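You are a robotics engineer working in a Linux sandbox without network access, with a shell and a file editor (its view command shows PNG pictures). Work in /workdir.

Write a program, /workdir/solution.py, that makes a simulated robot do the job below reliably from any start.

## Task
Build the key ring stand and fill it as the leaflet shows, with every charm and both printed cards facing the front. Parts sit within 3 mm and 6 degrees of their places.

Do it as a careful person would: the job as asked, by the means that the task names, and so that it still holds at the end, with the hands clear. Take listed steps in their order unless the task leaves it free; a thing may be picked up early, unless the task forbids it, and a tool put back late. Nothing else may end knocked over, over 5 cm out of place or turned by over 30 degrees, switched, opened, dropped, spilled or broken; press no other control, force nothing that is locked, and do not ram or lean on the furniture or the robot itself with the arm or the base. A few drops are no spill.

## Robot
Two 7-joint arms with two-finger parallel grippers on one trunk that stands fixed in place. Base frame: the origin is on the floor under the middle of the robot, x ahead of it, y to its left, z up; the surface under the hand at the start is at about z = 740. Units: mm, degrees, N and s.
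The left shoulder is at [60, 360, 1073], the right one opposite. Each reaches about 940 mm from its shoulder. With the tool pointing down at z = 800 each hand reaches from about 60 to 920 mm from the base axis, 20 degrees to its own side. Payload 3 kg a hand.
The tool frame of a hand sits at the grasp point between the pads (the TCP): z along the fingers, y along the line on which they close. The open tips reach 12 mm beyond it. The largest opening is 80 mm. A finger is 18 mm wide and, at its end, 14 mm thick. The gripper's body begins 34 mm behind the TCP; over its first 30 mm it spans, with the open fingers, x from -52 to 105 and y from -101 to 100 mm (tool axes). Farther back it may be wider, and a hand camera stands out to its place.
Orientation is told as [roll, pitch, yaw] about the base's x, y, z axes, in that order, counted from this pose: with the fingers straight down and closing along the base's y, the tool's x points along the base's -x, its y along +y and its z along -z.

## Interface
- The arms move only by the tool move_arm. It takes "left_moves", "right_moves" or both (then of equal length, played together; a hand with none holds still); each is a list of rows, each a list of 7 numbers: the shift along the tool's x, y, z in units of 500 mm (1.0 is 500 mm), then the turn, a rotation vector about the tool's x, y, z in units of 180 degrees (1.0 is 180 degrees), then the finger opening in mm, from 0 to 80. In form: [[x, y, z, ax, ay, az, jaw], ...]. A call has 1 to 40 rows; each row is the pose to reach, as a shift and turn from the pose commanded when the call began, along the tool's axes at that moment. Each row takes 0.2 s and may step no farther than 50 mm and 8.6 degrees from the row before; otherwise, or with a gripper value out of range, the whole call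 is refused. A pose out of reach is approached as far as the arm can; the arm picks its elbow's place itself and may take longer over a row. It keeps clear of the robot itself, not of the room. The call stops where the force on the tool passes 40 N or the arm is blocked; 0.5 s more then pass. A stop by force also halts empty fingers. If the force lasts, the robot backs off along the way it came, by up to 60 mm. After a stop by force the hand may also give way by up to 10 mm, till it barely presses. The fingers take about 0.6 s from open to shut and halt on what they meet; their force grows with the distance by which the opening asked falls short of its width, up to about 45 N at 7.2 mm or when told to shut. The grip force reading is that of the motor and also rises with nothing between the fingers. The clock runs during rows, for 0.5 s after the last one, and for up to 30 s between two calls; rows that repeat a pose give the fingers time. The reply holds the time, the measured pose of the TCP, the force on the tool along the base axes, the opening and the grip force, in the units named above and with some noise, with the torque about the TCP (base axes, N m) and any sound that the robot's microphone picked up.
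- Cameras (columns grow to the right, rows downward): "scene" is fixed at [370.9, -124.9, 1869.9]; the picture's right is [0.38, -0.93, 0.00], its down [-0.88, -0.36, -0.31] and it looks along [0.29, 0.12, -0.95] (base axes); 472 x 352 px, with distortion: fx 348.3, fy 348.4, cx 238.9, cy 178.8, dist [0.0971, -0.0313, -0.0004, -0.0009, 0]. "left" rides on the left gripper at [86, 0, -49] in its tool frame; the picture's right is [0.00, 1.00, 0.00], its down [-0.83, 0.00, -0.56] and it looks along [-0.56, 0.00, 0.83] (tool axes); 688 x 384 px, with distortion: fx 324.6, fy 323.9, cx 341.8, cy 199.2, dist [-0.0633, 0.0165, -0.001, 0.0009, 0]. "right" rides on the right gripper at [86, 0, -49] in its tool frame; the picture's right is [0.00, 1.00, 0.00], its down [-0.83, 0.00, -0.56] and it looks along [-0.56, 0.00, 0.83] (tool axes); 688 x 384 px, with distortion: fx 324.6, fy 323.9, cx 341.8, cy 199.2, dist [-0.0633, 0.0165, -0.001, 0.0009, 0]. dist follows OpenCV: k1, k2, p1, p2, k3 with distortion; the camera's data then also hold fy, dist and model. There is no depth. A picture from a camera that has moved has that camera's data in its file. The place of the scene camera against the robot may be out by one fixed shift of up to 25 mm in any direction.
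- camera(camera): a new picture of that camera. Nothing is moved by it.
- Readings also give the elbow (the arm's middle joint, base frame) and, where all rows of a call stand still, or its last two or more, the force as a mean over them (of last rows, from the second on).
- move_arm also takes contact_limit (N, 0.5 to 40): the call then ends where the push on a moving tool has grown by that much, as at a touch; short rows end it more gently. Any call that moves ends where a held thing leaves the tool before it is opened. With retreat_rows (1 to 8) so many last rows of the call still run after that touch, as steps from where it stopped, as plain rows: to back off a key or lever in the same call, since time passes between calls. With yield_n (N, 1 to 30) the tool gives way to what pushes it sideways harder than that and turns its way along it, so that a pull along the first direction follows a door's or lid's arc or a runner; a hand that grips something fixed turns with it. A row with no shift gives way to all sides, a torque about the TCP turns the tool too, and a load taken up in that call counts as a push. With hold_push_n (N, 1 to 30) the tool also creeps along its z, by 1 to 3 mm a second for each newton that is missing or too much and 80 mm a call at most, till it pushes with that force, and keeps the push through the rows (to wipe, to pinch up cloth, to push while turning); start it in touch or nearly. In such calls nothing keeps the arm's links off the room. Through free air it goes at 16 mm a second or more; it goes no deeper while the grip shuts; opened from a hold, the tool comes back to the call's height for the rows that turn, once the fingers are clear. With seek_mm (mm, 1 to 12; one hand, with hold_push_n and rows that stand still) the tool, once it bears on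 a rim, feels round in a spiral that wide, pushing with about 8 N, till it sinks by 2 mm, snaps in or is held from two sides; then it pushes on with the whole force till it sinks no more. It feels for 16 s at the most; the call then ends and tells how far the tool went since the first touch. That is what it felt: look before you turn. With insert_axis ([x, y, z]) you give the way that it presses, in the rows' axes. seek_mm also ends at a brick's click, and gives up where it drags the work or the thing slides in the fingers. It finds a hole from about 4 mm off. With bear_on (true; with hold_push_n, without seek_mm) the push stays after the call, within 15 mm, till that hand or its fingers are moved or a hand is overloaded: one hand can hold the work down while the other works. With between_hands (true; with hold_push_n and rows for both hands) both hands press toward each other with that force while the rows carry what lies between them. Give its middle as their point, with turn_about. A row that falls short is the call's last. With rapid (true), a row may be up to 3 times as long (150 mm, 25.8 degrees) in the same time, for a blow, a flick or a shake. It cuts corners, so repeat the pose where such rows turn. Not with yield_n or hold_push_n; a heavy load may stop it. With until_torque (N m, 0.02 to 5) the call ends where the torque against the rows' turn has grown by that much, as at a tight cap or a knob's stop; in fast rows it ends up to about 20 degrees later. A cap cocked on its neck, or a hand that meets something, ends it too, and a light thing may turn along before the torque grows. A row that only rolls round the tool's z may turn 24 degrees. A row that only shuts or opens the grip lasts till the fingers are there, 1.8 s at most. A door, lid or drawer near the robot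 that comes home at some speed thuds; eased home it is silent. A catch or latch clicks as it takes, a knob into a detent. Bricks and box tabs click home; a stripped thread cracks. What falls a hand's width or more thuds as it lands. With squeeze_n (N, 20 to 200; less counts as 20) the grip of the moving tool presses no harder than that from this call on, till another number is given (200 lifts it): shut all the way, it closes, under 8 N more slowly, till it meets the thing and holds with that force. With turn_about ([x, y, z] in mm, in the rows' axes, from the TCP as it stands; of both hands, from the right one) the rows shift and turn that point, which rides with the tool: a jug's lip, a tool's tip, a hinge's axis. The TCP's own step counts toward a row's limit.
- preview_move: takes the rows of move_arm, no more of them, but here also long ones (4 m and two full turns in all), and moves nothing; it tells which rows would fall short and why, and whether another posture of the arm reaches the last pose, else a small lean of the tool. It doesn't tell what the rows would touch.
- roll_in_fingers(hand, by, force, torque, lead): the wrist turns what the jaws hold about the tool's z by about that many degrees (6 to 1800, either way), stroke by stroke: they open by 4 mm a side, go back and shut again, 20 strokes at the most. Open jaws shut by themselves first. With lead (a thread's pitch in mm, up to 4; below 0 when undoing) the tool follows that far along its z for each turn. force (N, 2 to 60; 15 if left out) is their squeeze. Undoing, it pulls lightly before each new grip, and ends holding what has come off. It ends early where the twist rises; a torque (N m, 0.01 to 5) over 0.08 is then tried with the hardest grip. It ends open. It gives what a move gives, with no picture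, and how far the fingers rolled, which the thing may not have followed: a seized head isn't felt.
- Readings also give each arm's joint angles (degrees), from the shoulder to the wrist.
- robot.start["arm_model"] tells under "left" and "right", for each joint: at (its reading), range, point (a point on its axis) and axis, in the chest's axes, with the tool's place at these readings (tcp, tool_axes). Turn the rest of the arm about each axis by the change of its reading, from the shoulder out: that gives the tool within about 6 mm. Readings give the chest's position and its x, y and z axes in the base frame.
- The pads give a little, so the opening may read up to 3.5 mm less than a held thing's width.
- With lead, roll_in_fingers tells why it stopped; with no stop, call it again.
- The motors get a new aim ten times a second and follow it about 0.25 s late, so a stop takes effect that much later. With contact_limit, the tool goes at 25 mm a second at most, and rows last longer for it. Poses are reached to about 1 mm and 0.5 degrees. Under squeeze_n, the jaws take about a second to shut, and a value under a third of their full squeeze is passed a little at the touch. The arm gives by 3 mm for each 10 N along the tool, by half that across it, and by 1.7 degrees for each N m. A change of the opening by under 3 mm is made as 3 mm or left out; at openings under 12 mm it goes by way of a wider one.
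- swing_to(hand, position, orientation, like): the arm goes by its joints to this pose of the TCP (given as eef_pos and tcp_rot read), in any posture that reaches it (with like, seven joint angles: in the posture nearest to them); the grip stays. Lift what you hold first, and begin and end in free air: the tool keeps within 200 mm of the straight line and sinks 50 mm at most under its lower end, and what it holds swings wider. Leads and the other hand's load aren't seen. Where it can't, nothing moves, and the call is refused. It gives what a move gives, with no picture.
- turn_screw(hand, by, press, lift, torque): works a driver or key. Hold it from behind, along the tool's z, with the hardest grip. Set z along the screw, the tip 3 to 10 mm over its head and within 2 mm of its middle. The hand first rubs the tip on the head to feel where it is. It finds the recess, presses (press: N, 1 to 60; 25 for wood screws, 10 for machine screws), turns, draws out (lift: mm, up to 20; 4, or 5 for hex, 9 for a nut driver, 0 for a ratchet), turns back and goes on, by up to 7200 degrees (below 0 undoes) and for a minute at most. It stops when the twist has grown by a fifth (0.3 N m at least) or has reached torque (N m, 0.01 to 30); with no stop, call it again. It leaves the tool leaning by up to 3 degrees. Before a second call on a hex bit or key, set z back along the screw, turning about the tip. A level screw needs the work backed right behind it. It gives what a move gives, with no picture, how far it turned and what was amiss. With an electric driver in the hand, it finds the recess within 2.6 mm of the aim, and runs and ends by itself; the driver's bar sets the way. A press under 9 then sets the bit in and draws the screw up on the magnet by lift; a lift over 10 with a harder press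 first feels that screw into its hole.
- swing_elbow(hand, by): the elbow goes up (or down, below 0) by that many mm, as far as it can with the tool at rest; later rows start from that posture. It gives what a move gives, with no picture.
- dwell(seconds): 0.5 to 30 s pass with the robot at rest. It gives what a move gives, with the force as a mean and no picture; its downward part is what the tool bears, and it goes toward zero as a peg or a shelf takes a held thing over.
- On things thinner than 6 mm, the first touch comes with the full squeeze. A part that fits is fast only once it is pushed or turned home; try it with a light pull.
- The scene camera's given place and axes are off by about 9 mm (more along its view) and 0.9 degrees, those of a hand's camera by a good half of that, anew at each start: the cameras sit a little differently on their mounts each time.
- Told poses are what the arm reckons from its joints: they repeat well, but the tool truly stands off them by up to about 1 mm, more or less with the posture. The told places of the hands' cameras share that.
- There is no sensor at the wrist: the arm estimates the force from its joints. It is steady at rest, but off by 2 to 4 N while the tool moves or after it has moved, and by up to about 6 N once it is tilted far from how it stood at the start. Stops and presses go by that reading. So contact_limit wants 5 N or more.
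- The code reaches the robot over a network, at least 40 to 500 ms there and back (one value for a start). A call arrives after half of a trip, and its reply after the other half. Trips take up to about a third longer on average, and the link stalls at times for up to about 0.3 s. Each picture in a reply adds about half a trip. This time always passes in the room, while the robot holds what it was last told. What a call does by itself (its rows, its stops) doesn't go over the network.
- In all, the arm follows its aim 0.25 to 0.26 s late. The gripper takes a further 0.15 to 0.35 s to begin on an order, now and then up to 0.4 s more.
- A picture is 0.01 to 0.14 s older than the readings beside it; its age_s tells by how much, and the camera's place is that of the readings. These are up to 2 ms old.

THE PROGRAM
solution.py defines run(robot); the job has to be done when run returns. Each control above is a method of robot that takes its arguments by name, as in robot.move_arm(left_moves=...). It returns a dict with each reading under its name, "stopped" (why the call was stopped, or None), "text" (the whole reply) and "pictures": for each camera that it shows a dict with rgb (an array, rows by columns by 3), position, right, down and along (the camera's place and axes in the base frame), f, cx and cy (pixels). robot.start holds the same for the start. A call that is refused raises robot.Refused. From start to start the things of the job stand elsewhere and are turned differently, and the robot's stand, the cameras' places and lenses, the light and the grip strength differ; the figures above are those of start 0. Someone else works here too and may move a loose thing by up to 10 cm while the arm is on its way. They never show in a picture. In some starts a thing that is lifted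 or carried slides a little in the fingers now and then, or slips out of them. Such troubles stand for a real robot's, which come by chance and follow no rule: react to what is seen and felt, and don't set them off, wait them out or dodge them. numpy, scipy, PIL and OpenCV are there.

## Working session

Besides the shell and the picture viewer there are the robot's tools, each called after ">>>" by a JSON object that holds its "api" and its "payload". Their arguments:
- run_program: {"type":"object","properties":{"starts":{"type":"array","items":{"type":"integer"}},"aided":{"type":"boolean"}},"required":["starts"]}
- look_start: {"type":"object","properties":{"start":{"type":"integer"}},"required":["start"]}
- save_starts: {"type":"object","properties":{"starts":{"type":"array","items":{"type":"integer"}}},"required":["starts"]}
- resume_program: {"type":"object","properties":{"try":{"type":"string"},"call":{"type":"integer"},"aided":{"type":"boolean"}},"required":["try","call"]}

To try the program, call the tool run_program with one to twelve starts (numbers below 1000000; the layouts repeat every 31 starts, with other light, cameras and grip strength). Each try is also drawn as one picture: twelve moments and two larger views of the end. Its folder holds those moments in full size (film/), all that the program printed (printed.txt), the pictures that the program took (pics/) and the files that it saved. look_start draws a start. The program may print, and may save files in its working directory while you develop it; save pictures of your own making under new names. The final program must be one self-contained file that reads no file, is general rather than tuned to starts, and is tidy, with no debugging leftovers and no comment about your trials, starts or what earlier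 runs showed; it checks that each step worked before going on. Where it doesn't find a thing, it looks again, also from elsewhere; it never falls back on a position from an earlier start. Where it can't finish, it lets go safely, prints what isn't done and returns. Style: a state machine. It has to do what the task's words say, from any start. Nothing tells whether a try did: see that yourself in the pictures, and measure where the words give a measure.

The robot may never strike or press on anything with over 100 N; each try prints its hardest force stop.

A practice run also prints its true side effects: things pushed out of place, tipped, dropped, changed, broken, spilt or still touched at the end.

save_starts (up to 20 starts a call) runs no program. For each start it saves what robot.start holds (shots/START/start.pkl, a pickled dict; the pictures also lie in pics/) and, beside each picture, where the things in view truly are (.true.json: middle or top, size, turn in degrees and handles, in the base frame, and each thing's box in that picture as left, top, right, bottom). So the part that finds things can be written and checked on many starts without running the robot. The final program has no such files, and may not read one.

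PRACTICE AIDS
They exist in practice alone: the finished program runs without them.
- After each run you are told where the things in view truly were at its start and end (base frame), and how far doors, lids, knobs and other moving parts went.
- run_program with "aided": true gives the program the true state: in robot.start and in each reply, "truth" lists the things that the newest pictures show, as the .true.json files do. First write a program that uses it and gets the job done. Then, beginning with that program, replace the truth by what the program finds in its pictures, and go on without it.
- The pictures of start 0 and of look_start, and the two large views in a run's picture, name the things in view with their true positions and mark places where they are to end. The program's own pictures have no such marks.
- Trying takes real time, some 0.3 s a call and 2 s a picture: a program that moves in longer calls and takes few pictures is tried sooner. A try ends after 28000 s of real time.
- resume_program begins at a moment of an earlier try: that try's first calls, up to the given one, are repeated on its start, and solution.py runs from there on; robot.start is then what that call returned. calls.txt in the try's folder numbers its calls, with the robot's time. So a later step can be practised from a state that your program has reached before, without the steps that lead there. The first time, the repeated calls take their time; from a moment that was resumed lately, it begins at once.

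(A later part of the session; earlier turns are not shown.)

```bash
cd /workdir && cat > show.sh <<'EOF'
#!/bin/bash
# show.sh RUNDIR [from] [to]
sed -n "/${2:-PLAN}/,/${3:-END}/p" $1/printed.txt | grep -v -e dwel -e ' cam ' -e '\[choose\]' | sed -e 's/  */ /g' -e 's/\[ /[/g' -e 's/ \]/]/g' -e 's/ move / /' | awk '/^ (fit|support)/{printf "%s", $0; p=1; next} {if(p){print ""; p=0}; print}' | cut -c1-${4:-330}
EOF
chmod +x show.sh; ./show.sh runs/017_start0 PLAN '#262'
```

```text
PLAN @143 left sign -> sign [0. 20. 42. 0. -90.]
 [take]
 #144 230s r n13 [440.1 -379.4 1060.4] e [0.1 0.6 0.4 0.2 -0.3 0.2] F [-0.5 -0.9 0.1] gap 38.4 0.1 
 #145 234s l n13 [814.9 341.2 842.5] e [-0.1 1.2 0.5 0.1 0. 0.1] F [-0.7 -0.4 0.1] gap 14.4 0.0 
 fit card rack [0.53 0.64 1.59 0.02 -0.06 0.2] support card rack 0.75
 #148 238s l n5 [814.7 342. 814.1] e [-0.5 1. 0.4 0.1 -0. -0.1] F [-0.5 0.1 -0.7] gap 14.4 0.2 
 #149 239s l n1 [815.3 341.3 814.] e [0.1 0.3 0.3 0.1 -0. -0.1] F [-0.4 0.4 -0.1] gap 1.0 45.4 
 #150 241s l n4 [814.4 341.6 835.3] e [-0.8 0.6 -0.4 0.1 -0. -0.1] F [-1.9 0.4 -0.4] gap 1.0 45.3 
 [set_in]
 #151 245s l n16 [746. 15.4 1010.] e [0.1 -0.4 -0.1 -0.2 0. -0.3] F [-0.5 1.4 0.] gap 1.0 44.6 
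 fit base [0.67 2.31 1.09 -0.09 -0.03 -0.09] support base 0.79 fit post [-0.05 0.01 -0.08 -0.07 -0.02 -0.06] support post 0.78 fit post [-0.45 0.1 0.62 -0.13 -2.07 0.28] support post 0.63 fit grasp [0.43 -0.19 0.71 -0.11 -0.11 -0.03] support sign 0.87 fit grasp [-0.22 0.03 1.84 -0.07 -0.81 -0.01] support sign 0.87
 #154 247s l n1 [744.9 19.3 1003.7] e [-0.5 0.8 0.2 0.2 -0.1 -0.] F [-1.5 -0.1 -0.3] gap 1.0 45.3 
 #155 249s l n5 [745.3 18.4 995.] e [-0.4 0.4 -0.5 0.2 0. -0.] F [-0.3 1.3 -0.6] gap 1.0 45.0 
 #156 251s l n5 [745.5 18.5 988.1] e [-0.2 0.5 1.6 0.1 -0.1 -0.] F [0.4 0.5 3.9] gap 1.0 44.7 
 #157 252s l n1 [745.6 18.6 988.1] e [-0.1 0.6 0.3 0.1 0. -0.] F [0.5 0.4 3.2] gap 1.0 45.2 
 #158 253s l n1 [745.6 18.4 986.9] e [-0.1 0.4 -0.9 0.1 0. -0.] F [-0.2 -0.8 0.1] gap 14.0 0.2 
 #159 254s l n3 [745.5 18.5 1017.8] e [-0.3 0.5 0. 0.1 0. -0.] F [-2. -0.5 0.] gap 14.0 0.0 
 [check]
 fit base [0.12 -0.29 1.07 0.04 -0.08 0.22] support base 0.77 fit sign [-0.18 0.26 -0.05 -0.02 -0.18 -0.23] support sign 0.86 fit sign [-2.85 -0.1 -0.91 -0.24 -1.38 -0.33] support sign 0.63
sign is in
PLAN @161 left price card -> price card [0. 0. 30. 0. -90.]
 [take]
 #162 259s l n13 [815.9 186. 831.9] e [0.1 -0. 0.2 0.1 0.2 0.] F [-0.8 1.3 -0.4] gap 14.0 0.0 
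 fit card rack [-0.49 -0.16 1.35 -0.16 -0.12 0.11] support card rack 0.61
 #165 263s l n5 [815.1 186.7 801.5] e [-0.3 0.5 -0.3 0.2 0.2 -0.1] F [0.1 1.1 0.6] gap 14.0 0.0 
 #166 264s l n1 [815.1 186.9 801.5] e [-0.3 0.7 -0.3 0.3 0.2 -0.1] F [0.4 1.1 0.5] gap 0.6 45.1 
 #167 266s l n4 [815.3 187.2 823.8] e [-0.1 1. -0. 0.2 0.1 -0.1] F [-2. 0.1 0.6] gap 0.6 45.2 
 [set_in]
 #168 270s l n20 [575.6 -6.3 821.2] e [-0.6 0.2 -0.4 0.2 -0. -0.1] F [-0.1 1. -0.1] gap 0.6 45.1 
 fit base [0.29 -0.21 1.18 0.08 0.14 -0.13] support base 0.82 fit grasp [0.18 0. 0.33 -0.04 -0.05 -0.01] support price card 0.81 fit grasp [-0.28 0.2 2.46 -0.05 -1.98 0.02] support price card 0.93
 #171 273s l n1 [576.5 -6.8 814.1] e [-0.5 0.1 -0.8 0.1 -0.3 0.] F [-1.8 0.1 -0.5] gap 0.6 45.0 
 #172 274s l n5 [576.5 -6.8 805.9] e [-0.6 0. -1. 0.1 -0.3 0.] F [-0.9 0. 1.6] gap 0.6 44.8 
 #173 275s l n1 [576.8 -6.5 804.7] e [-0.3 0.3 -0.7 -0.1 0.1 0.1] F [-1.1 0.3 0.4] gap 0.6 44.8 
 #174 276s l n1 [576.6 -6.7 804.] e [-0.5 0.1 -0.4 -0.1 0.1 0.] F [-0.9 0.6 0.2] gap 0.6 45.4 
 #175 277s l n1 [576.7 -6.8 804.] e [-0.4 0. -0.4 -0.1 0.1 0.] F [-0.8 0.6 0.2] gap 13.6 0.0 
 #176 279s l n3 [576.8 -6.8 834.2] e [-0.4 0.1 -0.2 -0.1 0.1 0.] F [-0.9 0.1 0.4] gap 13.6 0.0 
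 [check]
 fit base [0.17 0.19 1.23 0.15 0.06 0.03] support base 0.76 fit price card [-0.37 -0.23 0.02 0.01 0.22 0.12] support price card 0.52 fit price card [0.23 -1.59 3.23 1.38 2.25 1.45] support price card 0.65
price card is in
PLAN @178 left yellow -> yellow key ring in row 1 [0. 0. 54. 0. -90.]
 [take]
 #179 283s l n10 [588.4 302.4 855.] e [-1.3 0.3 -0. -0. -0.1 -0.] F [-0.3 1. 1.1] gap 13.6 0.1 
 fit card rack [0.05 0.72 1.07 0.03 -0.31 -0.03] support card rack 0.61
 #182 286s l n5 [588.9 302.5 823.9] e [-0.7 -0.1 -0.6 -0.2 0.1 0.] F [0. 0.8 0.6] gap 13.6 0.0 
 #183 288s l n1 [589.1 302.6 824.1] e [-0.5 -0. -0.4 -0.2 0. -0.1] F [-0.3 0.5 -0.3] gap 1.2 45.1 
 #184 289s l n4 [589.2 302.7 846.5] e [-0.4 0.1 0. -0.2 0.1 0.] F [-0.3 0. 1.4] gap 1.2 44.8 
 [set_in]
 #185 292s l n13 [614.4 79.9 883.5] e [0.1 0.6 -0.6 -0. -0.2 -0.] F [-0.7 0.9 0.8] gap 1.2 45.0 
 fit base [0.43 0.05 0.91 0.18 -0.29 0.12] support base 0.77 fit rail [0.11 -0.14 0.04 -0.08 -0.05 -0.12] support rail 0.9 fit rail [0. -0.15 0.82 -0.54 -0.37 -0.17] support rail 0.91 fit grasp [0.05 0.09 0.04 0.02 -0. 0.] support yellow 0.89 fit grasp [0.18 0.08 -0.04 0.02 -0.09 0.] support yellow 0.9
 #188 296s l n3 [613.9 78.4 875.6] e [-0.3 -0.1 -0.4 -0. 0.3 -0.] F [-0.4 -0.3 0.5] gap 1.2 44.4 
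 #189 297s l n5 [614.4 79.5 867.5] e [-0. 0.7 -0.5 -0. 0.3 -0.] F [-2.1 0.8 0.1] gap 1.2 45.0 
 #190 299s l n5 [614.6 79. 862.3] e [0.2 0.2 3.3 -0. 0.2 -0.] F [-2.5 2.9 8.7] gap 1.2 44.8 
 #191 300s l n1 [614.7 78.7 862.4] e [0.3 -0.1 0.4 -0. 0.3 -0.] F [-2.7 0.8 2.7] gap 1.2 44.9 
 #192 301s l n1 [614.1 79.6 861.2] e [-0.3 0.8 -0.8 0.1 -0.2 -0.] F [-1.1 -0.6 -0.3] gap 14.2 0.0 
 #193 302s l n3 [614. 79. 891.6] e [-0.2 0.2 -0.4 0.2 -0.2 -0.] F [-1.5 0.3 -0.2] gap 14.2 0.1 
 [check]
 fit base [-0.29 0.02 0.9 0.18 -0.27 0.09] support base 0.77 fit yellow [0.14 -0.2 0.13 0.03 -0.16 0.04] support yellow 0.52 fit yellow [0.36 0.04 0.15 0.24 -1.04 -0.27] support yellow 0.67
yellow key ring in row 1 is in
PLAN @195 left blue -> blue key ring in row 1 [0. 0. 54. 0. -90.]
 [take]
 #196 306s l n8 [589.3 174.6 853.5] e [-0.8 -0. -0.9 0.1 0. 0.1] F [-2.8 -0.1 -1.6] gap 14.2 0.0 
 fit card rack [-0.69 0.05 0.88 0.04 -0.13 -0.08] support card rack 0.62
 #199 309s l n5 [588.7 174.7 823.8] e [-0.9 -0.1 -0.7 0.1 -0.2 0.2] F [-1.5 0.6 -1.] gap 14.2 0.0 
 #200 311s l n1 [589.2 174.9 823.9] e [-0.4 0.1 -0.6 0.1 -0.3 0.2] F [-0.4 1.1 -1.] gap 1.2 44.7 
 #201 312s l n4 [588.9 174.9 845.8] e [-0.7 0.1 -0.7 0.2 -0.2 0.2] F [-1.1 -0.2 -0.6] gap 1.2 45.0 
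 [set_in]
 #202 315s l n12 [614.6 22.3 882.9] e [-0.9 0. -0.2 0.1 -0.1 0.2] F [-0.9 -0.2 -0.3] gap 1.2 45.1 
 fit base [-0.08 0.36 1.3 0.01 -0.3 -0.03] support base 0.75 fit rail [0.01 -0.44 0.33 0.18 -0.63 -0.04] support rail 0.97 fit rail [0.01 -0.29 0.37 0.31 -0.78 -0.1] support rail 0.97 fit grasp [-0.12 0.07 -0.09 0.03 -0.01 0.01] support blue 0.84 fit grasp [-0.65 0.13 0.03 0. -0.27 0.02] support blue 0.83
 #205 318s l n1 [615.2 22.2 875.3] e [-0.4 0.1 -0.9 0.3 0.1 0.2] F [-1.6 1.5 -0.7] gap 1.2 44.7 
 #206 320s l n5 [615.2 22.2 868.] e [-0.2 -0. -0.2 0.3 0.1 0.2] F [-0.6 -0.1 -0.3] gap 1.2 45.3 
 #207 322s l n5 [615.8 22.2 862.] e [0.4 -0. 2.8 0.2 0.1 0.2] F [-1.1 3. 7.] gap 1.2 45.1 
 #208 322s l n1 [615.4 22.7 862.] e [0. 0.5 0.3 -0.1 -0. 0.2] F [-1.4 0.3 3.3] gap 1.2 45.4 
 #209 324s l n1 [615.3 22.7 860.9] e [-0.1 0.5 -0.8 0. 0.1 0.2] F [-0.4 0.9 -0.1] gap 14.2 0.2 
 #210 325s l n3 [615. 22.3 891.3] e [0.1 0.2 -0.4 0. -0. 0.2] F [-1.3 0.1 0.2] gap 14.2 0.1 
 [check]
 fit base [0.04 -0.11 1.26 0.04 -0.44 0.07] support base 0.79 fit blue [-0.37 -0.36 0.15 0.07 0.22 0.14] support blue 0.87 fit blue [-0.37 0.05 0.84 -0.03 0.25 0.3] support blue 0.89
blue key ring in row 1 is in
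PLAN @212 left red -> red key ring in row 1 [0. 0. 54. 0. -90.]
 [take]
 #213 330s l n13 [588. 367.2 854.4] e [-0.9 0.4 -0.3 -0. -0.2 -0.1] F [-0.2 -0.9 0.9] gap 14.2 0.1 
 fit card rack [0.8 0.29 0.6 0.07 -0.3 0.14] support card rack 0.7
 #216 334s l n5 [588.8 367.2 823.9] e [-0.5 0.4 -0.2 -0.1 0. -0.3] F [-2.2 -1.2 1.3] gap 14.2 0.0 
 #217 335s l n1 [589. 367.2 824.] e [-0.3 0.4 -0.1 -0.1 -0.1 0.2] F [-1.5 0. 0.3] gap 1.2 44.6 
 #218 336s l n4 [588.7 367.6 846.] e [-0.6 0.8 -0.1 -0.1 -0. 0.3] F [-1.8 0.2 -0.1] gap 1.2 44.6 
 [set_in]
 #219 341s l n17 [616.9 -33.9 883.] e [-0.1 0.1 -0.7 0.1 -0.2 0.1] F [-0.7 -0.5 0.9] gap 1.2 45.3 
 fit base [-0.11 -0.21 1.24 0.08 -0.27 -0.04] support base 0.74 fit rail [-0.03 0.02 0.15 -0.03 -0.5 0.08] support rail 0.87 fit rail [-0.04 -0.08 0.71 -0.17 -0.54 0.07] support rail 0.9 fit grasp [-0.12 0.12 -0.13 0.02 -0.02 0.01] support red 0.86 fit grasp [-0.37 0.17 -0.27 -0.01 -0.82 0.01] support red 0.86
 #222 343s l n1 [616.2 -34.3 876.] e [-0.4 -0.2 -0.4 0. 0.2 0.1] F [-1.7 0.1 0.1] gap 1.2 44.9 
 #223 345s l n5 [615.9 -33.5 867.9] e [-0.9 0.5 -0.5 -0.1 0.2 0.1] F [-0.9 0.6 1.2] gap 1.2 44.8 
 #224 347s l n5 [616.9 -34. 861.9] e [0.1 -0. 2.5 -0.1 0.2 0.1] F [-1.6 0.2 6.2] gap 1.2 44.8 
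 #225 348s l n1 [617.1 -34.1 862.] e [0.3 -0.1 0.4 -0.1 0.3 0.1] F [-1.2 -0.3 3.4] gap 1.2 45.1 
 #226 349s l n1 [616.4 -33.7 860.8] e [-0.4 0.3 -0.8 0.1 -0.2 0.1] F [-0.5 -0.8 1.5] gap 14.2 0.1 
 #227 350s l n3 [615.8 -33.8 890.7] e [-0.6 0.2 -0.9 0.1 -0.2 0.1] F [-0.1 0.9 -1.1] gap 14.2 0.1 
 [check]
 fit base [0.11 0.28 1.62 0.05 -0.36 -0.07] support base 0.72 fit red [-0.86 -0.13 0.11 0. 0.02 0.08] support red 0.77 fit red [-0.5 -0.02 0.72 -0.3 -0.34 -0.21] support red 0.65
red key ring in row 1 is in
PLAN @229 left white -> white key ring in row 1 [0. 0. 54. 0. -90.]
 [take]
 #230 355s l n12 [589.4 239.3 853.3] e [-0.5 0.5 -0.7 -0.1 -0.1 0.2] F [-0.7 0.4 0.3] gap 14.2 0.2 
 fit card rack [-0.39 -0.35 0.83 0.08 -0.39 -0.1] support card rack 0.62
 #233 358s l n5 [589.2 239.2 822.9] e [-0.4 0.6 -1.1 -0.1 -0. 0.4] F [-1.7 1.4 1.3] gap 14.2 0.1 
 #234 360s l n1 [589.2 239.3 823.] e [-0.4 0.7 -1. -0.1 -0. -0.1] F [-0.4 1.4 0.5] gap 1.2 45.2 
 #235 361s l n4 [588.9 239.3 845.5] e [-0.7 0.7 -0.5 -0.1 -0. -0.2] F [-1.6 0.1 -0.5] gap 1.2 45.0 
 [set_in]
 #236 365s l n16 [618.5 -90.6 882.8] e [-0.3 -0.1 -0.4 -0.2 -0. 0.2] F [-0.7 0.7 0.2] gap 1.2 45.4 
 fit base [-0.22 -0.12 1.08 -0.14 -0.06 -0.05] support base 0.78 fit rail [-0.24 -0.09 0.07 -0.01 0.65 0.04] support rail 0.84 fit rail [-0.49 0.14 0.06 0.04 -0.92 0.16] support rail 0.77 fit grasp [-0.05 0.21 -0.11 0.03 -0.01 0.02] support white 0.78 fit grasp [-0.01 0.17 -0.44 0.01 -0.2 0.02] support white 0.84
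 #239 368s l n1 [619.1 -90.6 874.7] e [-0.3 -0.3 -1. 0.1 0.1 0.2] F [-1.4 0.9 -0.9] gap 1.2 44.9 
 #240 370s l n5 [619.4 -90. 866.9] e [-0.1 0.2 -0.8 0.1 0.1 0.2] F [-0.7 -0.4 0.3] gap 1.2 45.0 
 #241 371s l n5 [619.7 -90. 861.3] e [0.2 0.2 2.6 0.1 0.1 0.2] F [-1.7 1.9 5.9] gap 1.2 45.2 
 #242 372s l n1 [619.8 -90.1 861.3] e [0.3 0.1 0.3 0.1 0.1 0.2] F [-1.2 1.2 3.2] gap 1.2 45.1 
 #243 373s l n1 [619.4 -90.1 860.1] e [-0.1 0.1 -0.9 0.1 0.1 0.2] F [-1.2 -1.3 -0.3] gap 14.2 0.0 
 #244 375s l n3 [619.6 -90.2 890.7] e [-0.2 -0.1 -0.3 0.1 0.1 0.2] F [-1.4 0.1 0.1] gap 14.2 0.0 
 [check]
 fit base [0.06 -0.05 1.11 -0.12 -0.13 -0.] support base 0.72 fit white [0.26 -0.34 0.13 0.04 -0.25 -0.14] support white 0.43 fit white [0.46 -0.38 2.39 0.14 1.52 0.17] support white 0.83
white key ring in row 1 is in
PLAN @246 left red -> white key ring in row 2 [0. -11. 54. 0. -90.]
 [take]
 #247 380s l n14 [664. 164.6 854.1] e [-0.7 0.7 -0.3 -0.2 0.1 -0.1] F [-0.6 -1.3 0.6] gap 14.2 0.0 
 fit card rack [-0.66 -0.18 0.83 -0.12 -0.32 0.07] support card rack 0.49
 [search]
 #250 385s l n13 [652.1 271.6 1029.] e [-0.2 0.4 -1. -0.2 -0. 0.3] F [-0.9 0.7 -0.6] gap 14.2 0.0 
 fit card rack [-0.12 0.13 0.74 0.06 -0.26 0.19] support card rack 0.88
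the card rack was found again
PLAN @252 left red -> white key ring in row 2 [0. -11. 54. 0. -90.]
 [take]
 #253 390s l n13 [663.8 164.3 854.3] e [-0.8 0.2 -0.2 0.1 -0. -0.2] F [-1.9 -0.6 -0.6] gap 14.2 0.1 
 fit card rack [-0.45 -0.31 0.77 -0.14 -0.36 0.14] support card rack 0.5
 [search]
 #256 395s l n13 [651.7 271.7 1030.] e [-0.5 0.4 0. 0.1 -0.2 0.2] F [-1.4 0.4 0.] gap 14.2 0.1 
 fit card rack [-0.34 -2.28 0.58 0.07 -0.25 0.21] support card rack 0.88
the card rack was found again
PLAN @258 left red -> white key ring in row 2 [0. -11. 54. 0. -90.]
 [take]
 #259 400s l n13 [663.9 164.6 853.9] e [-0.5 0.3 -0.4 0.2 0.1 0.1] F [-1.2 1.6 0.1] gap 14.2 0.0 
 fit card rack [-0.07 -0.42 0.64 -0.08 -0.33 0.08] support card rack 0.53
 [search]
 #262 405s l n13 [651.7 272.2 1029.6] e [-0.1 0.7 -0.4 0. -0.1 0.2] F [-0.8 1.7 0.1] gap 14.2 0.1 
PLAN @264 left red -> white key ring in row 2 [0. -11. 54. 0. -90.]
 [take]
 #265 410s l n13 [664. 163.8 853.8] e [-0.6 -0.2 -0.7 0.1 0.1 -0.1] F [-1.6 0.7 0.9] gap 14.2 0.0 
 fit card rack [-0.29 -0.48 0.75 -0.12 -0.37 0.03] support card rack 0.54
 [search]
 #268 415s l n13 [651.8 272.1 1029.9] e [-0.2 0.8 -0.1 0.1 0.1 0.4] F [-1.7 0.2 -1.] gap 14.2 0.1 
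 fit card rack [-0.03 0.12 0.6 0.03 -0.22 0.23] support card rack 0.88
the card rack was found again
PLAN @270 left red -> white key ring in row 2 [0. -11. 54. 0. -90.]
 [take]
 #271 420s l n13 [664.4 164.5 854.5] e [-0.2 0.3 0.1 0.1 0.1 0.1] F [-1.9 0.2 -0.2] gap 14.2 0.1 
 fit card rack [-0.42 -0.34 0.93 -0.11 -0.37 0.14] support card rack 0.52
 [search]
 #274 425s l n13 [651.7 272.4 1029.7] e [-0.3 1. -0.3 0.1 -0.2 0.1] F [-1.3 0.9 -0.7] gap 14.2 0.1 
 fit card rack [0.23 -2.57 0.87 0.03 -0.28 0.27] support card rack 0.87
the card rack was found again
PLAN @276 left red -> white key ring in row 2 [0. -11. 54. 0. -90.]
 [take]
 #277 430s l n13 [664.3 163.8 854.4] e [-0.5 -0.3 -0.2 0.3 -0. -0.1] F [-1.5 1. -0.3] gap 14.2 0.1 
 fit card rack [-0.46 -0.51 0.91 -0.11 -0.38 0.06] support card rack 0.51
 [search]
 #280 435s l n13 [651.5 271.2 1030.1] e [-0.7 -0.1 0.1 0.1 -0.1 0.3] F [-1.7 0.6 0.4] gap 14.2 0.1 
 fit card rack [-0.37 -2.4 0.9 0.07 -0.22 0.28] support card rack 0.88
the card rack was found again
PLAN @282 left red -> white key ring in row 2 [0. -11. 54. 0. -90.]
 [take]
 #283 440s l n13 [664. 164.6 853.8] e [-0.6 0.4 -0.8 -0.2 0.1 -0.1] F [-2. 0.5 0.5] gap 14.2 0.0 
 fit card rack [-0.13 -0.44 0.58 -0.13 -0.35 0.02] support card rack 0.5
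 [search]
 #286 445s l n13 [651.3 271.8 1029.8] e [-0.6 0.4 -0.2 -0.1 -0.1 0.2] F [-1.3 0.4 -0.3] gap 14.2 0.1 
 fit card rack [-0.09 -2.21 0.54 0.06 -0.29 0.22] support card rack 0.87
the card rack was found again
PLAN @288 left red -> white key ring in row 2 [0. -11. 54. 0. -90.]
 [take]
 #289 450s l n13 [663.7 164.5 854.3] e [-0.6 -0. 0.1 -0.2 -0. -0.] F [-1.2 0.1 0.8] gap 14.2 0.1 
 fit card rack [-0.14 -0.8 0.74 -0.09 -0.34 0.04] support card rack 0.53
 [search]
 #292 455s l n13 [650.8 272.3 1030.2] e [-1. 0.6 0.2 -0.2 0.1 0.2] F [-0.4 -0.3 0.5] gap 14.2 0.0 
 fit card rack [0.2 -0.43 0.82 0.04 -0.28 0.26] support card rack 0.88
the card rack was found again
PLAN @294 left red -> white key ring in row 2 [0. -11. 54. 0. -90.]
 [take]
 #295 461s l n13 [664.7 164. 853.7] e [0.2 -0.1 -0.9 0.2 0.3 0.1] F [-1.3 1. 1.1] gap 14.2 0.1 
 fit card rack [-0.03 -0.4 0.59 -0.12 -0.37 0.09] support card rack 0.5
 [search]
 #298 466s l n13 [651.2 271.6 1029.7] e [-0.8 0.3 -0.3 0. -0.2 0.4] F [-1.5 -0.9 0.] gap 14.2 0.0 
 fit card rack [0.21 -0.14 0.75 0.06 -0.29 0.27] support card rack 0.88
the card rack was found again
PLAN @300 left red -> white key ring in row 2 [0. -11. 54. 0. -90.]
 [take]
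 #301 471s l n13 [664.3 164.1 854.6] e [-0.4 0.2 0.1 0.1 -0. -0.2] F [-0.2 0.2 0.2] gap 14.2 0.1 
 fit card rack [-0.24 -0.36 0.92 -0.12 -0.4 0.02] support card rack 0.49
 [search]
 #304 476s l n13 [651.7 271.3 1029.2] e [-0.5 0.1 -0.8 0. 0. 0.1] F [-0.9 0.1 -1.9] gap 14.2 0.1 
 fit card rack [-0.27 0.22 0.7 0.02 -0.21 0.22] support card rack 0.89
the card rack was found again
PLAN @306 left red -> white key ring in row 2 [0. -11. 54. 0. -90.]
< truncated lines 195-232 >
...d rack [0.08 -0.07 0.92 0.07 -0.23 0.25] support card rack 0.87
the card rack was found again
PLAN @336 left red -> white key ring in row 2 [0. -11. 54. 0. -90.]
 [take]
 #337 531s l n13 [664.6 164.6 854.1] e [0.1 0.3 -0.5 0.1 0. -0.1] F [-0.5 0.7 0.5] gap 14.2 0.1 
 fit card rack [-0.19 -0.28 0.67 -0.11 -0.36 0.12] support card rack 0.51
 [search]
 #340 536s l n13 [651.4 271.7 1030.1] e [-0.5 0.2 0.1 -0.1 -0.1 -0.1] F [-0.1 0.6 -0.5] gap 14.2 0.0 
 fit card rack [-0.1 -2.38 0.86 0.05 -0.24 0.2] support card rack 0.87
the card rack was found again
PLAN @342 left red -> white key ring in row 2 [0. -11. 54. 0. -90.]
 [take]
 #343 541s l n13 [664.1 163.9 854.5] e [-0.2 -0.5 -0.1 0.4 -0.2 -0.] F [-1. -0.4 0.9] gap 14.2 0.1 
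 fit card rack [0.21 -0.74 0.76 -0.08 -0.38 0.05] support card rack 0.55
 [search]
 #346 546s l n13 [651.3 271.8 1029.] e [-0.5 0.2 -1. 0.1 -0. 0.] F [-0.5 -0.4 -1.3] gap 14.2 0.0 
 fit card rack [-0.08 -0.36 0.84 0.07 -0.21 0.25] support card rack 0.89
the card rack was found again
PLAN @348 left red -> white key ring in row 2 [0. -11. 54. 0. -90.]
 [take]
 #349 551s l n13 [664.3 163.6 853.5] e [-0.1 -0.4 -1.1 0.3 0. -0.2] F [0.4 -0.5 0.3] gap 14.2 0.1 
 fit card rack [-0.02 -0.21 0.6 -0.09 -0.36 0.08] support card rack 0.5
 [search]
 #352 556s l n13 [651.2 271.7 1029.9] e [-0.5 0.4 -0.1 -0.1 -0.1 0.3] F [-0.3 0.2 -0.5] gap 14.2 0.0 
 fit card rack [0.41 -2.47 0.92 0.03 -0.25 0.29] support card rack 0.88
the card rack was found again
PLAN @354 left red -> white key ring in row 2 [0. -11. 54. 0. -90.]
 [take]
 #355 561s l n13 [664.1 164.1 854.1] e [-0.7 0. -0.6 0.1 0.2 0.2] F [-0.9 0.1 1.4] gap 14.2 0.1 
 fit card rack [-0.55 -0.14 0.5 -0.12 -0.33 0.05] support card rack 0.5
 [search]
 #358 566s l n13 [651.8 272.2 1029.4] e [-0.3 0.9 -0.6 -0.1 -0.2 0.1] F [-0.6 -0.4 -1.] gap 14.2 0.0 
 fit card rack [-0.13 -1.99 0.83 0.07 -0.25 0.21] support card rack 0.87
the card rack was found again
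PLAN @360 left red -> white key ring in row 2 [0. -11. 54. 0. -90.]
 [take]
 #361 571s l n13 [664.2 164.4 854.1] e [-0.3 -0.2 -0.4 0.1 0.1 -0.] F [-0.2 0.4 1.3] gap 14.2 0.1 
 fit card rack [-0.22 -0.73 0.69 -0.11 -0.36 0.08] support card rack 0.53
 [search]
 #364 576s l n13 [651.2 272.7 1029.6] e [-0.8 0.9 -0.4 0.1 0. 0.4] F [-0.3 -0.3 0.9] gap 14.2 0.0 
 fit card rack [0.12 0.09 0.96 0.1 -0.24 0.23] support card rack 0.89
the card rack was found again
PLAN @366 left red -> white key ring in row 2 [0. -11. 54. 0. -90.]
 [take]
 #367 581s l n13 [665. 165. 854.5] e [0.3 0.4 -0.1 -0.1 -0.2 -0.2] F [0.1 0. -0.3] gap 14.2 0.0 
 fit card rack [-0.38 -0.88 0.75 -0.13 -0.35 0.13] support card rack 0.47
 [search]
 #370 586s l n13 [651.7 272.5 1030.1] e [-0.4 0.6 0.1 0.1 -0.1 0.2] F [-1.1 -0.4 0.7] gap 14.2 0.1 
 fit card rack [-0.13 -0.39 0.9 0.07 -0.26 0.22] support card rack 0.88
the card rack was found again
PLAN @372 left red -> white key ring in row 2 [0. -11. 54. 0. -90.]
 [take]
 #373 592s l n13 [664.2 164.4 854.3] e [-0.3 0.1 -0.3 0.2 0.1 0.2] F [-0.1 0.8 0.9] gap 14.2 0.1 
 fit card rack [-0.18 -0.68 0.65 -0.08 -0.38 0.07] support card rack 0.55
 #376 595s l n5 [664.4 164. 824.3] e [-0. 0.3 -0.3 -0.1 0.1 0.2] F [0. -0.2 0.9] gap 14.2 0.1 
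 #377 596s l n1 [664.6 164. 824.4] e [0.2 0.3 -0.2 -0.1 -0. 0.2] F [0.5 -0.2 1.] gap 1.2 45.4 
 #378 597s l n4 [664.5 163.8 846.] e [0.1 0.1 -0.6 -0.1 0.1 0.2] F [-0.7 0.4 1.4] gap 1.2 44.9 
 [set_in]
 #379 601s l n14 [666.6 -99.9 911.6] e [-0.6 0.4 -0.6 0.1 -0.1 0.1] F [-1.1 0.4 1.2] gap 1.2 44.7 
 fit base [-0.22 0.08 1.3 -0.04 -0.07 0.02] support base 0.71 fit rail [-0.25 -0.43 0.01 -0. 0.01 0.08] support rail 0.95 fit rail [-0.29 -0.57 0.03 0.16 -0.01 0.13] support rail 0.95 fit grasp [-0. 0.15 0.01 0.02 -0.02 -0.] support red 0.9 fit grasp [0.86 -0.11 0.22 0.02 3.83 -0.05] support red 0.57
 #382 604s l n1 [667.4 -100.9 904.4] e [0. 0.3 -0.3 -0.1 -0.1 -0.] F [-0.8 0. 0.7] gap 1.2 44.9 
 #383 606s l n5 [667.2 -100.8 896.] e [0.1 0.3 -0.7 -0.1 -0. -0.] F [0. 0.2 0.5] gap 1.2 45.1 
 #384 607s l n5 [667.5 -100.8 890.4] e [0.4 0.3 2.7 -0.2 -0.2 -0.] F [-0.8 0.9 4.6] gap 1.2 45.3 
 #385 608s l n1 [667.6 -101. 890.4] e [0.5 0.1 0.3 -0.1 -0.1 -0.] F [-0.1 1.2 3.3] gap 1.2 45.0 
 #386 609s l n1 [667.3 -100.8 889.6] e [0.2 0.3 -0.5 -0.1 -0.1 -0.] F [0.4 1.5 0.1] gap 14.2 0.1 
 #387 610s l n3 [666.8 -100.1 919.8] e [-0.2 1. -0.3 -0.1 -0.1 -0.] F [-1.1 -0.5 -0.9] gap 14.2 0.1 
 [check]
 fit base [0.37 0.3 1.81 -0.09 -0.29 -0.07] support base 0.64 fit red [-0.24 -0.11 0.16 -0.01 -0.28 -0.02] support red 0.7 fit red [-0.11 0.06 0.41 -0.02 -0.57 0.63] support red 0.88
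PLAN @389 right red -> red key ring in row 2 [0. -27. 39. 70. -90.]
 [take]
 #390 617s l n18 [440.3 380. 1059.8] e [0.3 0. -0.2 -0.1 -0.2 0.1] F [-0.3 0.8 0.8] gap 14.2 0.0 
 #391 622s r n21 [667.7 -143.5 886.3] e [-0.5 0.9 0. -0. 0.1 0.3] F [0.5 2.8 1.7] gap 14.4 0.1 
 fit base [-1.14 -2.78 -0.13 0.19 0.23 0.02] support base 0.75 fit rail [-0.34 0.01 0.15 -0.04 0.5 -0.03] support rail 0.99 fit rail [-0.4 -0.29 1.2 -0.64 -1.34 -0.03] support rail 0.96
 #394 626s r n5 [667.1 -119. 874.1] e [-0.2 0.5 0.4 0.2 0. 0.3] F [0.9 2.8 2.] gap 14.4 0.0 
 #395 627s r n1 [667.2 -119.1 874.2] e [-0.1 0.4 0.5 0.2 0. 0.2] F [1. 2.8 2.1] gap 0.8 44.9 
 #396 629s r n4 [667.3 -118.8 896.2] e [-0. 0.7 0.5 0.2 0. 0.2] F [-0.3 2.5 -0.4] gap 0.8 44.7 
 [set_in]
 #397 630s r n3 [665.6 -61.3 896.5] e [-0.1 0.9 0.3 -0.2 -0.1 0.3] F [0.8 0.7 0.4] gap 0.8 44.8 
 fit base [0.25 -0.09 0.26 -0.17 0.07 0.01] support base 0.76 fit rail [-0.29 -0.24 -0.01 0.04 0.01 0.01] support rail 1.0 fit rail [-0.3 -0.44 -0.24 0.27 0.14 0.01] support rail 1.0 fit grasp [0.1 0.01 0.12 -0.03 -0.01 0.01] support red 0.69 fit grasp [2.9 0.01 -0.16 -0.03 1.71 0.01] support red 0.79
 #400 633s r n1 [665.3 -61.5 890.] e [-0.2 1.1 0.7 0.1 -0. 0.1] F [0.9 1.8 0.7] gap 0.8 45.6 
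 #401 634s r n5 [665.3 -62.8 881.8] e [-0.2 0.1 0.5 0.1 0.1 0.2] F [0. 2.5 0.4] gap 0.8 45.2 
 #402 636s r n5 [665.3 -62.8 874.] e [-0.2 0.1 1.7 0.4 0. 0.2] F [0. 1.8 4.1] gap 0.8 44.9 
 #403 637s r n1 [665.3 -62.7 874.2] e [-0.2 0.2 0.5 0.2 0.1 0.2] F [0.4 2.4 1.] gap 0.8 45.1 
 #404 638s r n1 [665.2 -62.7 874.2] e [-0.3 0.2 0.5 0.2 0. 0.1] F [0.3 2.4 0.1] gap 14.0 0.1 
 #405 640s r n3 [665.9 -90.9 884.9] e [-0.5 0.1 0.9 0.2 0.1 0.2] F [0.4 3.3 1.1] gap 14.0 0.0 
 [check]
 fit base [-0.39 -0.03 0.67 -0.16 0.13 -0.01] support base 0.78 fit red [-0.07 -0.04 -0.01 -0.02 0.36 -0.03] support red 0.56 fit red [-0.29 0.22 0.21 0.39 -1.42 -0.02] support red 0.94
red key ring in row 2 is in
PLAN @407 left red -> white key ring in row 2 [0. -11. 54. 0. -90.]
 [take]
 #408 646s r n21 [440.4 -379.9 1060.6] e [0.4 0.1 0.6 0.3 0.2 0.2] F [0.1 -0.2 0.6] gap 14.0 0.0 
 #409 650s l n13 [738.5 293.6 855.4] e [-0.1 1.4 0.5 0.1 -0. 0.1] F [1.1 0.6 0.9] gap 14.2 0.1 
 fit card rack [0.49 0.07 1.08 -0.1 -0.28 0.] support card rack 0.71
 #412 654s l n5 [738.9 292.9 824.9] e [-0.5 0.7 -0.3 0. -0.1 0.1] F [-0.4 -0.7 0.6] gap 14.2 0.1 
 #413 655s l n1 [739. 293. 825.2] e [-0.4 0.8 -0. 0. -0.1 0.1] F [-0.1 -0.7 0.8] gap 1.0 44.9 
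 #414 657s l n4 [738.7 292.7 847.4] e [-0.7 0.5 0.2 0. -0.1 0.1] F [-1.1 -0.2 -0.2] gap 1.0 44.9 
 [set_in]
 #415 661s l n17 [665.9 -101.7 912.3] e [-0.7 0.5 0.4 0.1 -0. -0.4] F [-1.5 -1.1 0.1] gap 1.0 45.0 
 fit base [0.85 2.63 1.5 -0.03 0.03 0.04] support base 0.65 fit rail [-0.28 0.06 0.03 -0.02 0.71 0.02] support rail 0.83 fit rail [-1.02 0.4 -0.46 -0. -2.94 0.42] support rail 0.8 fit grasp [-0.09 0.07 0.12 -0.01 -0.05 -0.] support red 0.94 fit grasp [-0.7 0.2 0.64 -0.01 -0.87 0.02] support red 0.96
 #418 664s l n1 [667.7 -100.2 905.5] e [0.2 0.5 0.3 0.2 -0. 0.1] F [-1.6 0.9 -0.9] gap 1.0 45.0 
 #419 666s l n5 [667.4 -99.6 897.7] e [0. 0.8 0.5 0.2 -0. 0.1] F [-1.5 -0.3 -0.6] gap 1.0 45.2 
 #420 667s l n5 [667.8 -100.1 891.4] e [0.4 0.3 3.2 0.2 -0. 0.1] F [-0.4 1.9 5.3] gap 1.0 44.6 
 #421 668s l n1 [667.5 -99.4 891.4] e [0.1 1. 0.3 0.2 -0. 0.1] F [-1.2 0.6 0.9] gap 1.0 45.0 
 #422 669s l n1 [667.5 -99.4 891.4] e [0.1 1. 0.3 0.2 -0. 0.1] F [-1.2 0.6 0.9] gap 14.0 0.0 
 #423 671s l n3 [667.3 -99.2 921.5] e [-0.5 1.2 0.4 0.2 -0. 0.1] F [-1.3 0.4 0.6] gap 14.0 0.1 
 [check]
 fit base [0.36 0.1 1.3 0.03 0.01 0.03] support base 0.6 fit red [0.17 -0.12 0.03 0.01 0.07 -0.04] support red 0.43 fit red [0.1 -0.16 -0.37 -0.37 2.29 0.13] support red 0.89
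PLAN @425 right red -> red key ring in row 3 [0. -27. 39. 70. -90.]
 [take]
 #426 678s l n18 [440.5 380.3 1059.5] e [0.5 0.3 -0.5 0.3 -0.1 -0.1] F [0.7 1.3 0.8] gap 14.0 0.0 
 #427 683s r n21 [668.6 -144.3 886.] e [-0.4 0.5 0.5 0.1 0.2 0.] F [0.7 2.8 -0.3] gap 14.0 0.1 
 fit base [-1.04 -2.46 0.12 0.2 0.16 -0.13] support base 0.71 fit rail [-0.46 0.7 0.16 -0. 0.44 -0.05] support rail 0.9 fit rail [-0.49 0.39 1.27 -0.58 2.45 -0.03] support rail 0.88
 #430 686s r n5 [666.1 -117.9 874.] e [-0.8 0.8 0.1 0.2 0.1 0.2] F [1.3 2.4 0.9] gap 14.0 0.1 
 #431 688s r n1 [666.4 -118. 874.1] e [-0.5 0.7 0.2 0.2 0.1 0.2] F [1.9 2.3 0.9] gap 0.8 45.6 
 #432 689s r n4 [666.5 -118.6 896.4] e [-0.4 0.1 0.5 0.1 0.1 0.1] F [0. 2.3 1.] gap 0.8 44.7 
 [set_in]
 #433 692s r n7 [713.6 -59.8 923.8] e [0. 0.6 -0.2 0.2 0.1 0.] F [0.6 3.7 0.1] gap 0.8 45.4 
 fit base [-0.34 0.14 -0.15 -0.06 0.03 -0.15] support base 0.73 fit rail [0.41 -0.47 -0.06 -0. -0. 0.01] support rail 1.0 fit rail [0.45 -1.04 -0.42 0.41 0.04 0.03] support rail 1.0 fit grasp [0.17 0.02 0.24 -0.04 -0.02 0.02] support red 0.75 fit grasp [2.04 0.03 0.57 -0.04 0.94 0.02] support red 0.79
 #436 694s r n1 [712.8 -61.1 917.4] e [-0.5 0. 1. -0.1 0. 0.1] F [1. 3.2 0.2] gap 0.8 45.2 
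 #437 696s r n5 [713. -60.9 909.2] e [-0.5 -0. 0.8 -0.1 0. 0.2] F [0.2 2.2 0.6] gap 0.8 45.4 
 #438 698s r n5 [713.7 -60.6 902.1] e [0.2 0.3 2.7 0.2 -0. 0.2] F [0.3 2.1 4.7] gap 0.8 45.0 
 #439 698s r n1 [713.5 -60.1 902.3] e [-0. 0.8 0.5 0. 0. 0.1] F [1.2 2.4 1.8] gap 0.8 45.3 
 #440 700s r n1 [713.2 -60.2 902.4] e [-0.3 0.7 0.6 0. 0. 0.1] F [0.9 2.4 0.2] gap 14.0 0.1 
 #441 701s r n3 [713.7 -88.6 912.5] e [-0.6 0.4 0.4 0. 0. 0.1] F [0.2 4.5 -0.3] gap 14.0 0.0 
 [check]
 fit base [0.06 0.4 -0.22 0.08 -0.19 -0.18] support base 0.69 fit red [0.32 0.8 0.33 0. -0.52 -0.01] support red 0.83 fit red [0.84 0.63 0.72 0.07 -1.08 0.12] support red 0.93
red key ring in row 3 is in
PLAN @443 left white -> white key ring in row 3 [0. -11. 54. 0. -90.]
 [take]
 #444 708s r n21 [440. -379.8 1060.5] e [0. 0.2 0.5 -0.2 -0.1 -0.] F [-0.5 -0.5 0.7] gap 14.0 0.1 
 #445 712s l n13 [664. 293.1 854.8] e [-0.2 1.2 -0.1 -0. 0.1 0.2] F [-1.1 0.2 1.] gap 14.0 0.1 
 fit card rack [-0.19 0.05 1. -0.13 -0.27 0.07] support card rack 0.65
 #448 715s l n5 [663.7 292.9 824.7] e [-0.5 1.1 -0.1 0. 0.2 0.1] F [-1.4 1.2 1.2] gap 14.0 0.2 
 #449 716s l n1 [663.9 292.9 824.9] e [-0.3 1.1 0.1 0. -0. 0.] F [0.8 1. 2.2] gap 1.0 44.8 
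 #450 718s l n4 [663.5 293.1 846.6] e [-0.7 1.3 -0.2 0. 0.2 0.1] F [-0.7 -0.1 -0.4] gap 1.0 44.9 
 [set_in]
 #451 724s l n22 [712.9 -99.6 939.5] e [-0.2 1. 0.6 -0.2 0.1 -0.1] F [-1.2 1.7 1.] gap 1.0 44.8 
 fit base [0.71 1.22 -0.51 -0.23 -0.13 0.39] support base 0.58 fit rail [0.53 -0.86 0.36 0.05 -0.69 0.15] support rail 0.92 fit rail [0.68 -0.06 1.62 0.33 -0.9 0.03] support rail 1.0 fit grasp [-0.1 0.14 0.09 -0.04 -0.05 0.01] support white 0.9 fit grasp [-0.92 0.27 0.53 -0.05 -0.65 0.03] support white 0.9
 #454 726s l n1 [714.5 -98.4 931.7] e [-0.4 1.8 -0.3 0.2 0.3 -0.2] F [-2.1 -0.9 0.3] gap 1.0 45.4 
 #455 728s l n5 [714.6 -99.7 923.6] e [-0.3 0.8 -0.4 0.2 0.3 -0.2] F [-0.5 0.6 -0.3] gap 1.0 45.3 
 #456 729s l n5 [714.5 -100. 919.] e [-0.4 0.5 4. 0.1 0.2 -0.1] F [-2.3 1.3 6.5] gap 1.0 45.0 
 #457 730s l n1 [714.5 -99.6 919.1] e [-0.4 0.9 0.4 0.2 0.3 -0.1] F [-1. 1.2 0.7] gap 1.0 45.4 
 #458 731s l n1 [714.8 -99.3 918.7] e [-0.1 1.2 0. -0.3 0.1 -0.2] F [-0.4 1.2 0.7] gap 14.0 0.1 
 #459 733s l n3 [713.7 -100. 948.8] e [-0.7 0.5 0.1 -0.3 0.1 -0.2] F [-1.6 0.5 -0.6] gap 14.0 0.0 
 [check]
 fit base [-0.22 0.31 -0.31 -0.18 -0.12 0.02] support base 0.61 fit white [0.12 0.02 0.05 -0.01 -0.21 -0.1] support white 0.78 fit white [0.91 -0.28 2.5 0.49 -1.11 0.02] support white 0.84
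white key ring in row 3 is in
PLAN @461 left white -> white key ring in row 2 [0. -11. 54. 0. -90.]
 [take]
 #462 739s l n17 [739.3 165.4 855.4] e [-0.6 1. -0. -0.1 -0.1 0.] F [-2.3 0.3 0.1] gap 14.0 0.2 
 fit card rack [-0.54 -0.1 0.97 -0.24 -0.28 0.04] support card rack 0.61
 #465 742s l n5 [738.3 165.7 826.1] e [-1.2 1.3 0.5 0. -0.1 0.] F [-0.4 0. 1.3] gap 14.0 0.0 
 #466 744s l n1 [738.5 165.7 826.1] e [-1. 1.3 0.5 0. -0.1 0.] F [0.4 0. 1.3] gap 1.0 44.9 
 #467 745s l n4 [739. 165.5 847.2] e [-0.5 1.1 -0.4 0. -0. 0.] F [-1.4 0.3 0.7] gap 1.0 45.2 
 [set_in]
 #468 750s l n18 [666.3 -98.5 911.5] e [-0.1 0.8 0. -0. -0.1 0.] F [0.3 0.8 0.1] gap 1.0 45.2 
 fit base [0.53 0.18 1.19 0.11 -0. 0.11] support base 0.54
 [search]
 #471 756s l n17 [613.8 -3.8 1030.1] e [-0. 0.7 0.1 0.1 0.3 -0.] F [-0.3 -0.1 0.5] gap 1.0 45.1 
 fit base [0.43 0.6 1.17 -0.01 -0.37 -0.29] support base 0.7 support base 0.28
the base was found again
 [set_in]
 #474 762s l n17 [665.3 -98.4 912.8] e [-1. 0.6 0.1 0.1 0.1 0.2] F [-1. -0.4 -0.9] gap 1.0 45.4 
 fit base [0.33 -0.38 1.14 0.13 0.09 0.01] support base 0.5
 [search]
 #477 769s l n17 [614.1 -2.8 1030.2] e [-0.2 1.1 0.2 -0. -0.1 -0.3] F [-0.8 1.3 -0.2] gap 1.0 45.4 
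 fit base [2.07 -0.07 1.43 -0.02 -0.33 -0.25] support base 0.71 support base 0.27
the base was found again
 [set_in]
 #480 776s l n17 [666. -98.1 912.7] e [-0. 0.9 -0.3 0.1 -0.3 0.3] F [-0.6 0.9 0.4] gap 1.0 44.7 
 fit base [0.7 -0.37 1.21 0.12 0.07 0.] support base 0.51
 [search]
 #483 782s l n17 [614.1 -3.6 1029.8] e [0.3 0.3 -0.2 -0.1 -0.1 0.1] F [-0.4 0.4 -0.1] gap 1.0 45.1 
 fit base [2.49 -0.08 1.21 -0.05 -0.32 -0.29] support base 0.7 support base 0.3
the base was found again
 [set_in]
 #486 789s l n17 [666.3 -98.8 912.7] e [0.3 0.2 -0.1 0.1 0. 0.2] F [-0.4 0.8 0.4] gap 1.0 44.8 
 fit base [0.65 -0.43 1.38 -0.02 -0. 0.04] support base 0.53
 [search]
 #489 795s l n17 [614.1 -3.2 1030.] e [0.3 0.7 0. -0. -0.1 -0.1] F [-1.9 1.2 0.] gap 1.0 45.5 
 fit base [0.06 0.04 1.29 -0.05 -0.31 -0.28] support base 0.72 support base 0.3
the base was found again
 [set_in]
 #492 802s l n17 [666.3 -98.8 912.4] e [0.2 0.1 -0.5 0.1 0. 0.4] F [-0.1 0.8 0.7] gap 1.0 44.8 
 fit base [0.57 -0.4 1.28 0.12 0.11 0.03] support base 0.52
 [search]
 #495 808s l n17 [615.7 -6.2 1030.5] e [1.8 -2.3 0.5 -0.1 0.1 -1.7] F [0.7 -0.5 1.3] gap 0.0 34.9 stopped in row 17 (left hand): the held thing left the tool; the commanded pose is now the measured one
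search: stopped in row 17 (left hand): the held thing left the tool; the commanded pose is now the measured one
 [finish]
 #496 810s l n11 [439. 380.4 1060.] e [-1. 0.4 0. -0.1 0.2 -0.1] F [-0.2 -0.3 -0.5] gap 0.0 34.4 
 #497 811s r n1 [440. -379.6 1060.4] e [0. 0.4 0.4 -0.1 0. -0.1] F [-0.5 -0.5 -0.3] gap 14.0 0.0 
not done: white key ring in row 2, blue key ring in row 2, blue key ring in row 3, yellow key ring in row 3, yellow key ring in row 2
END 811.3
```

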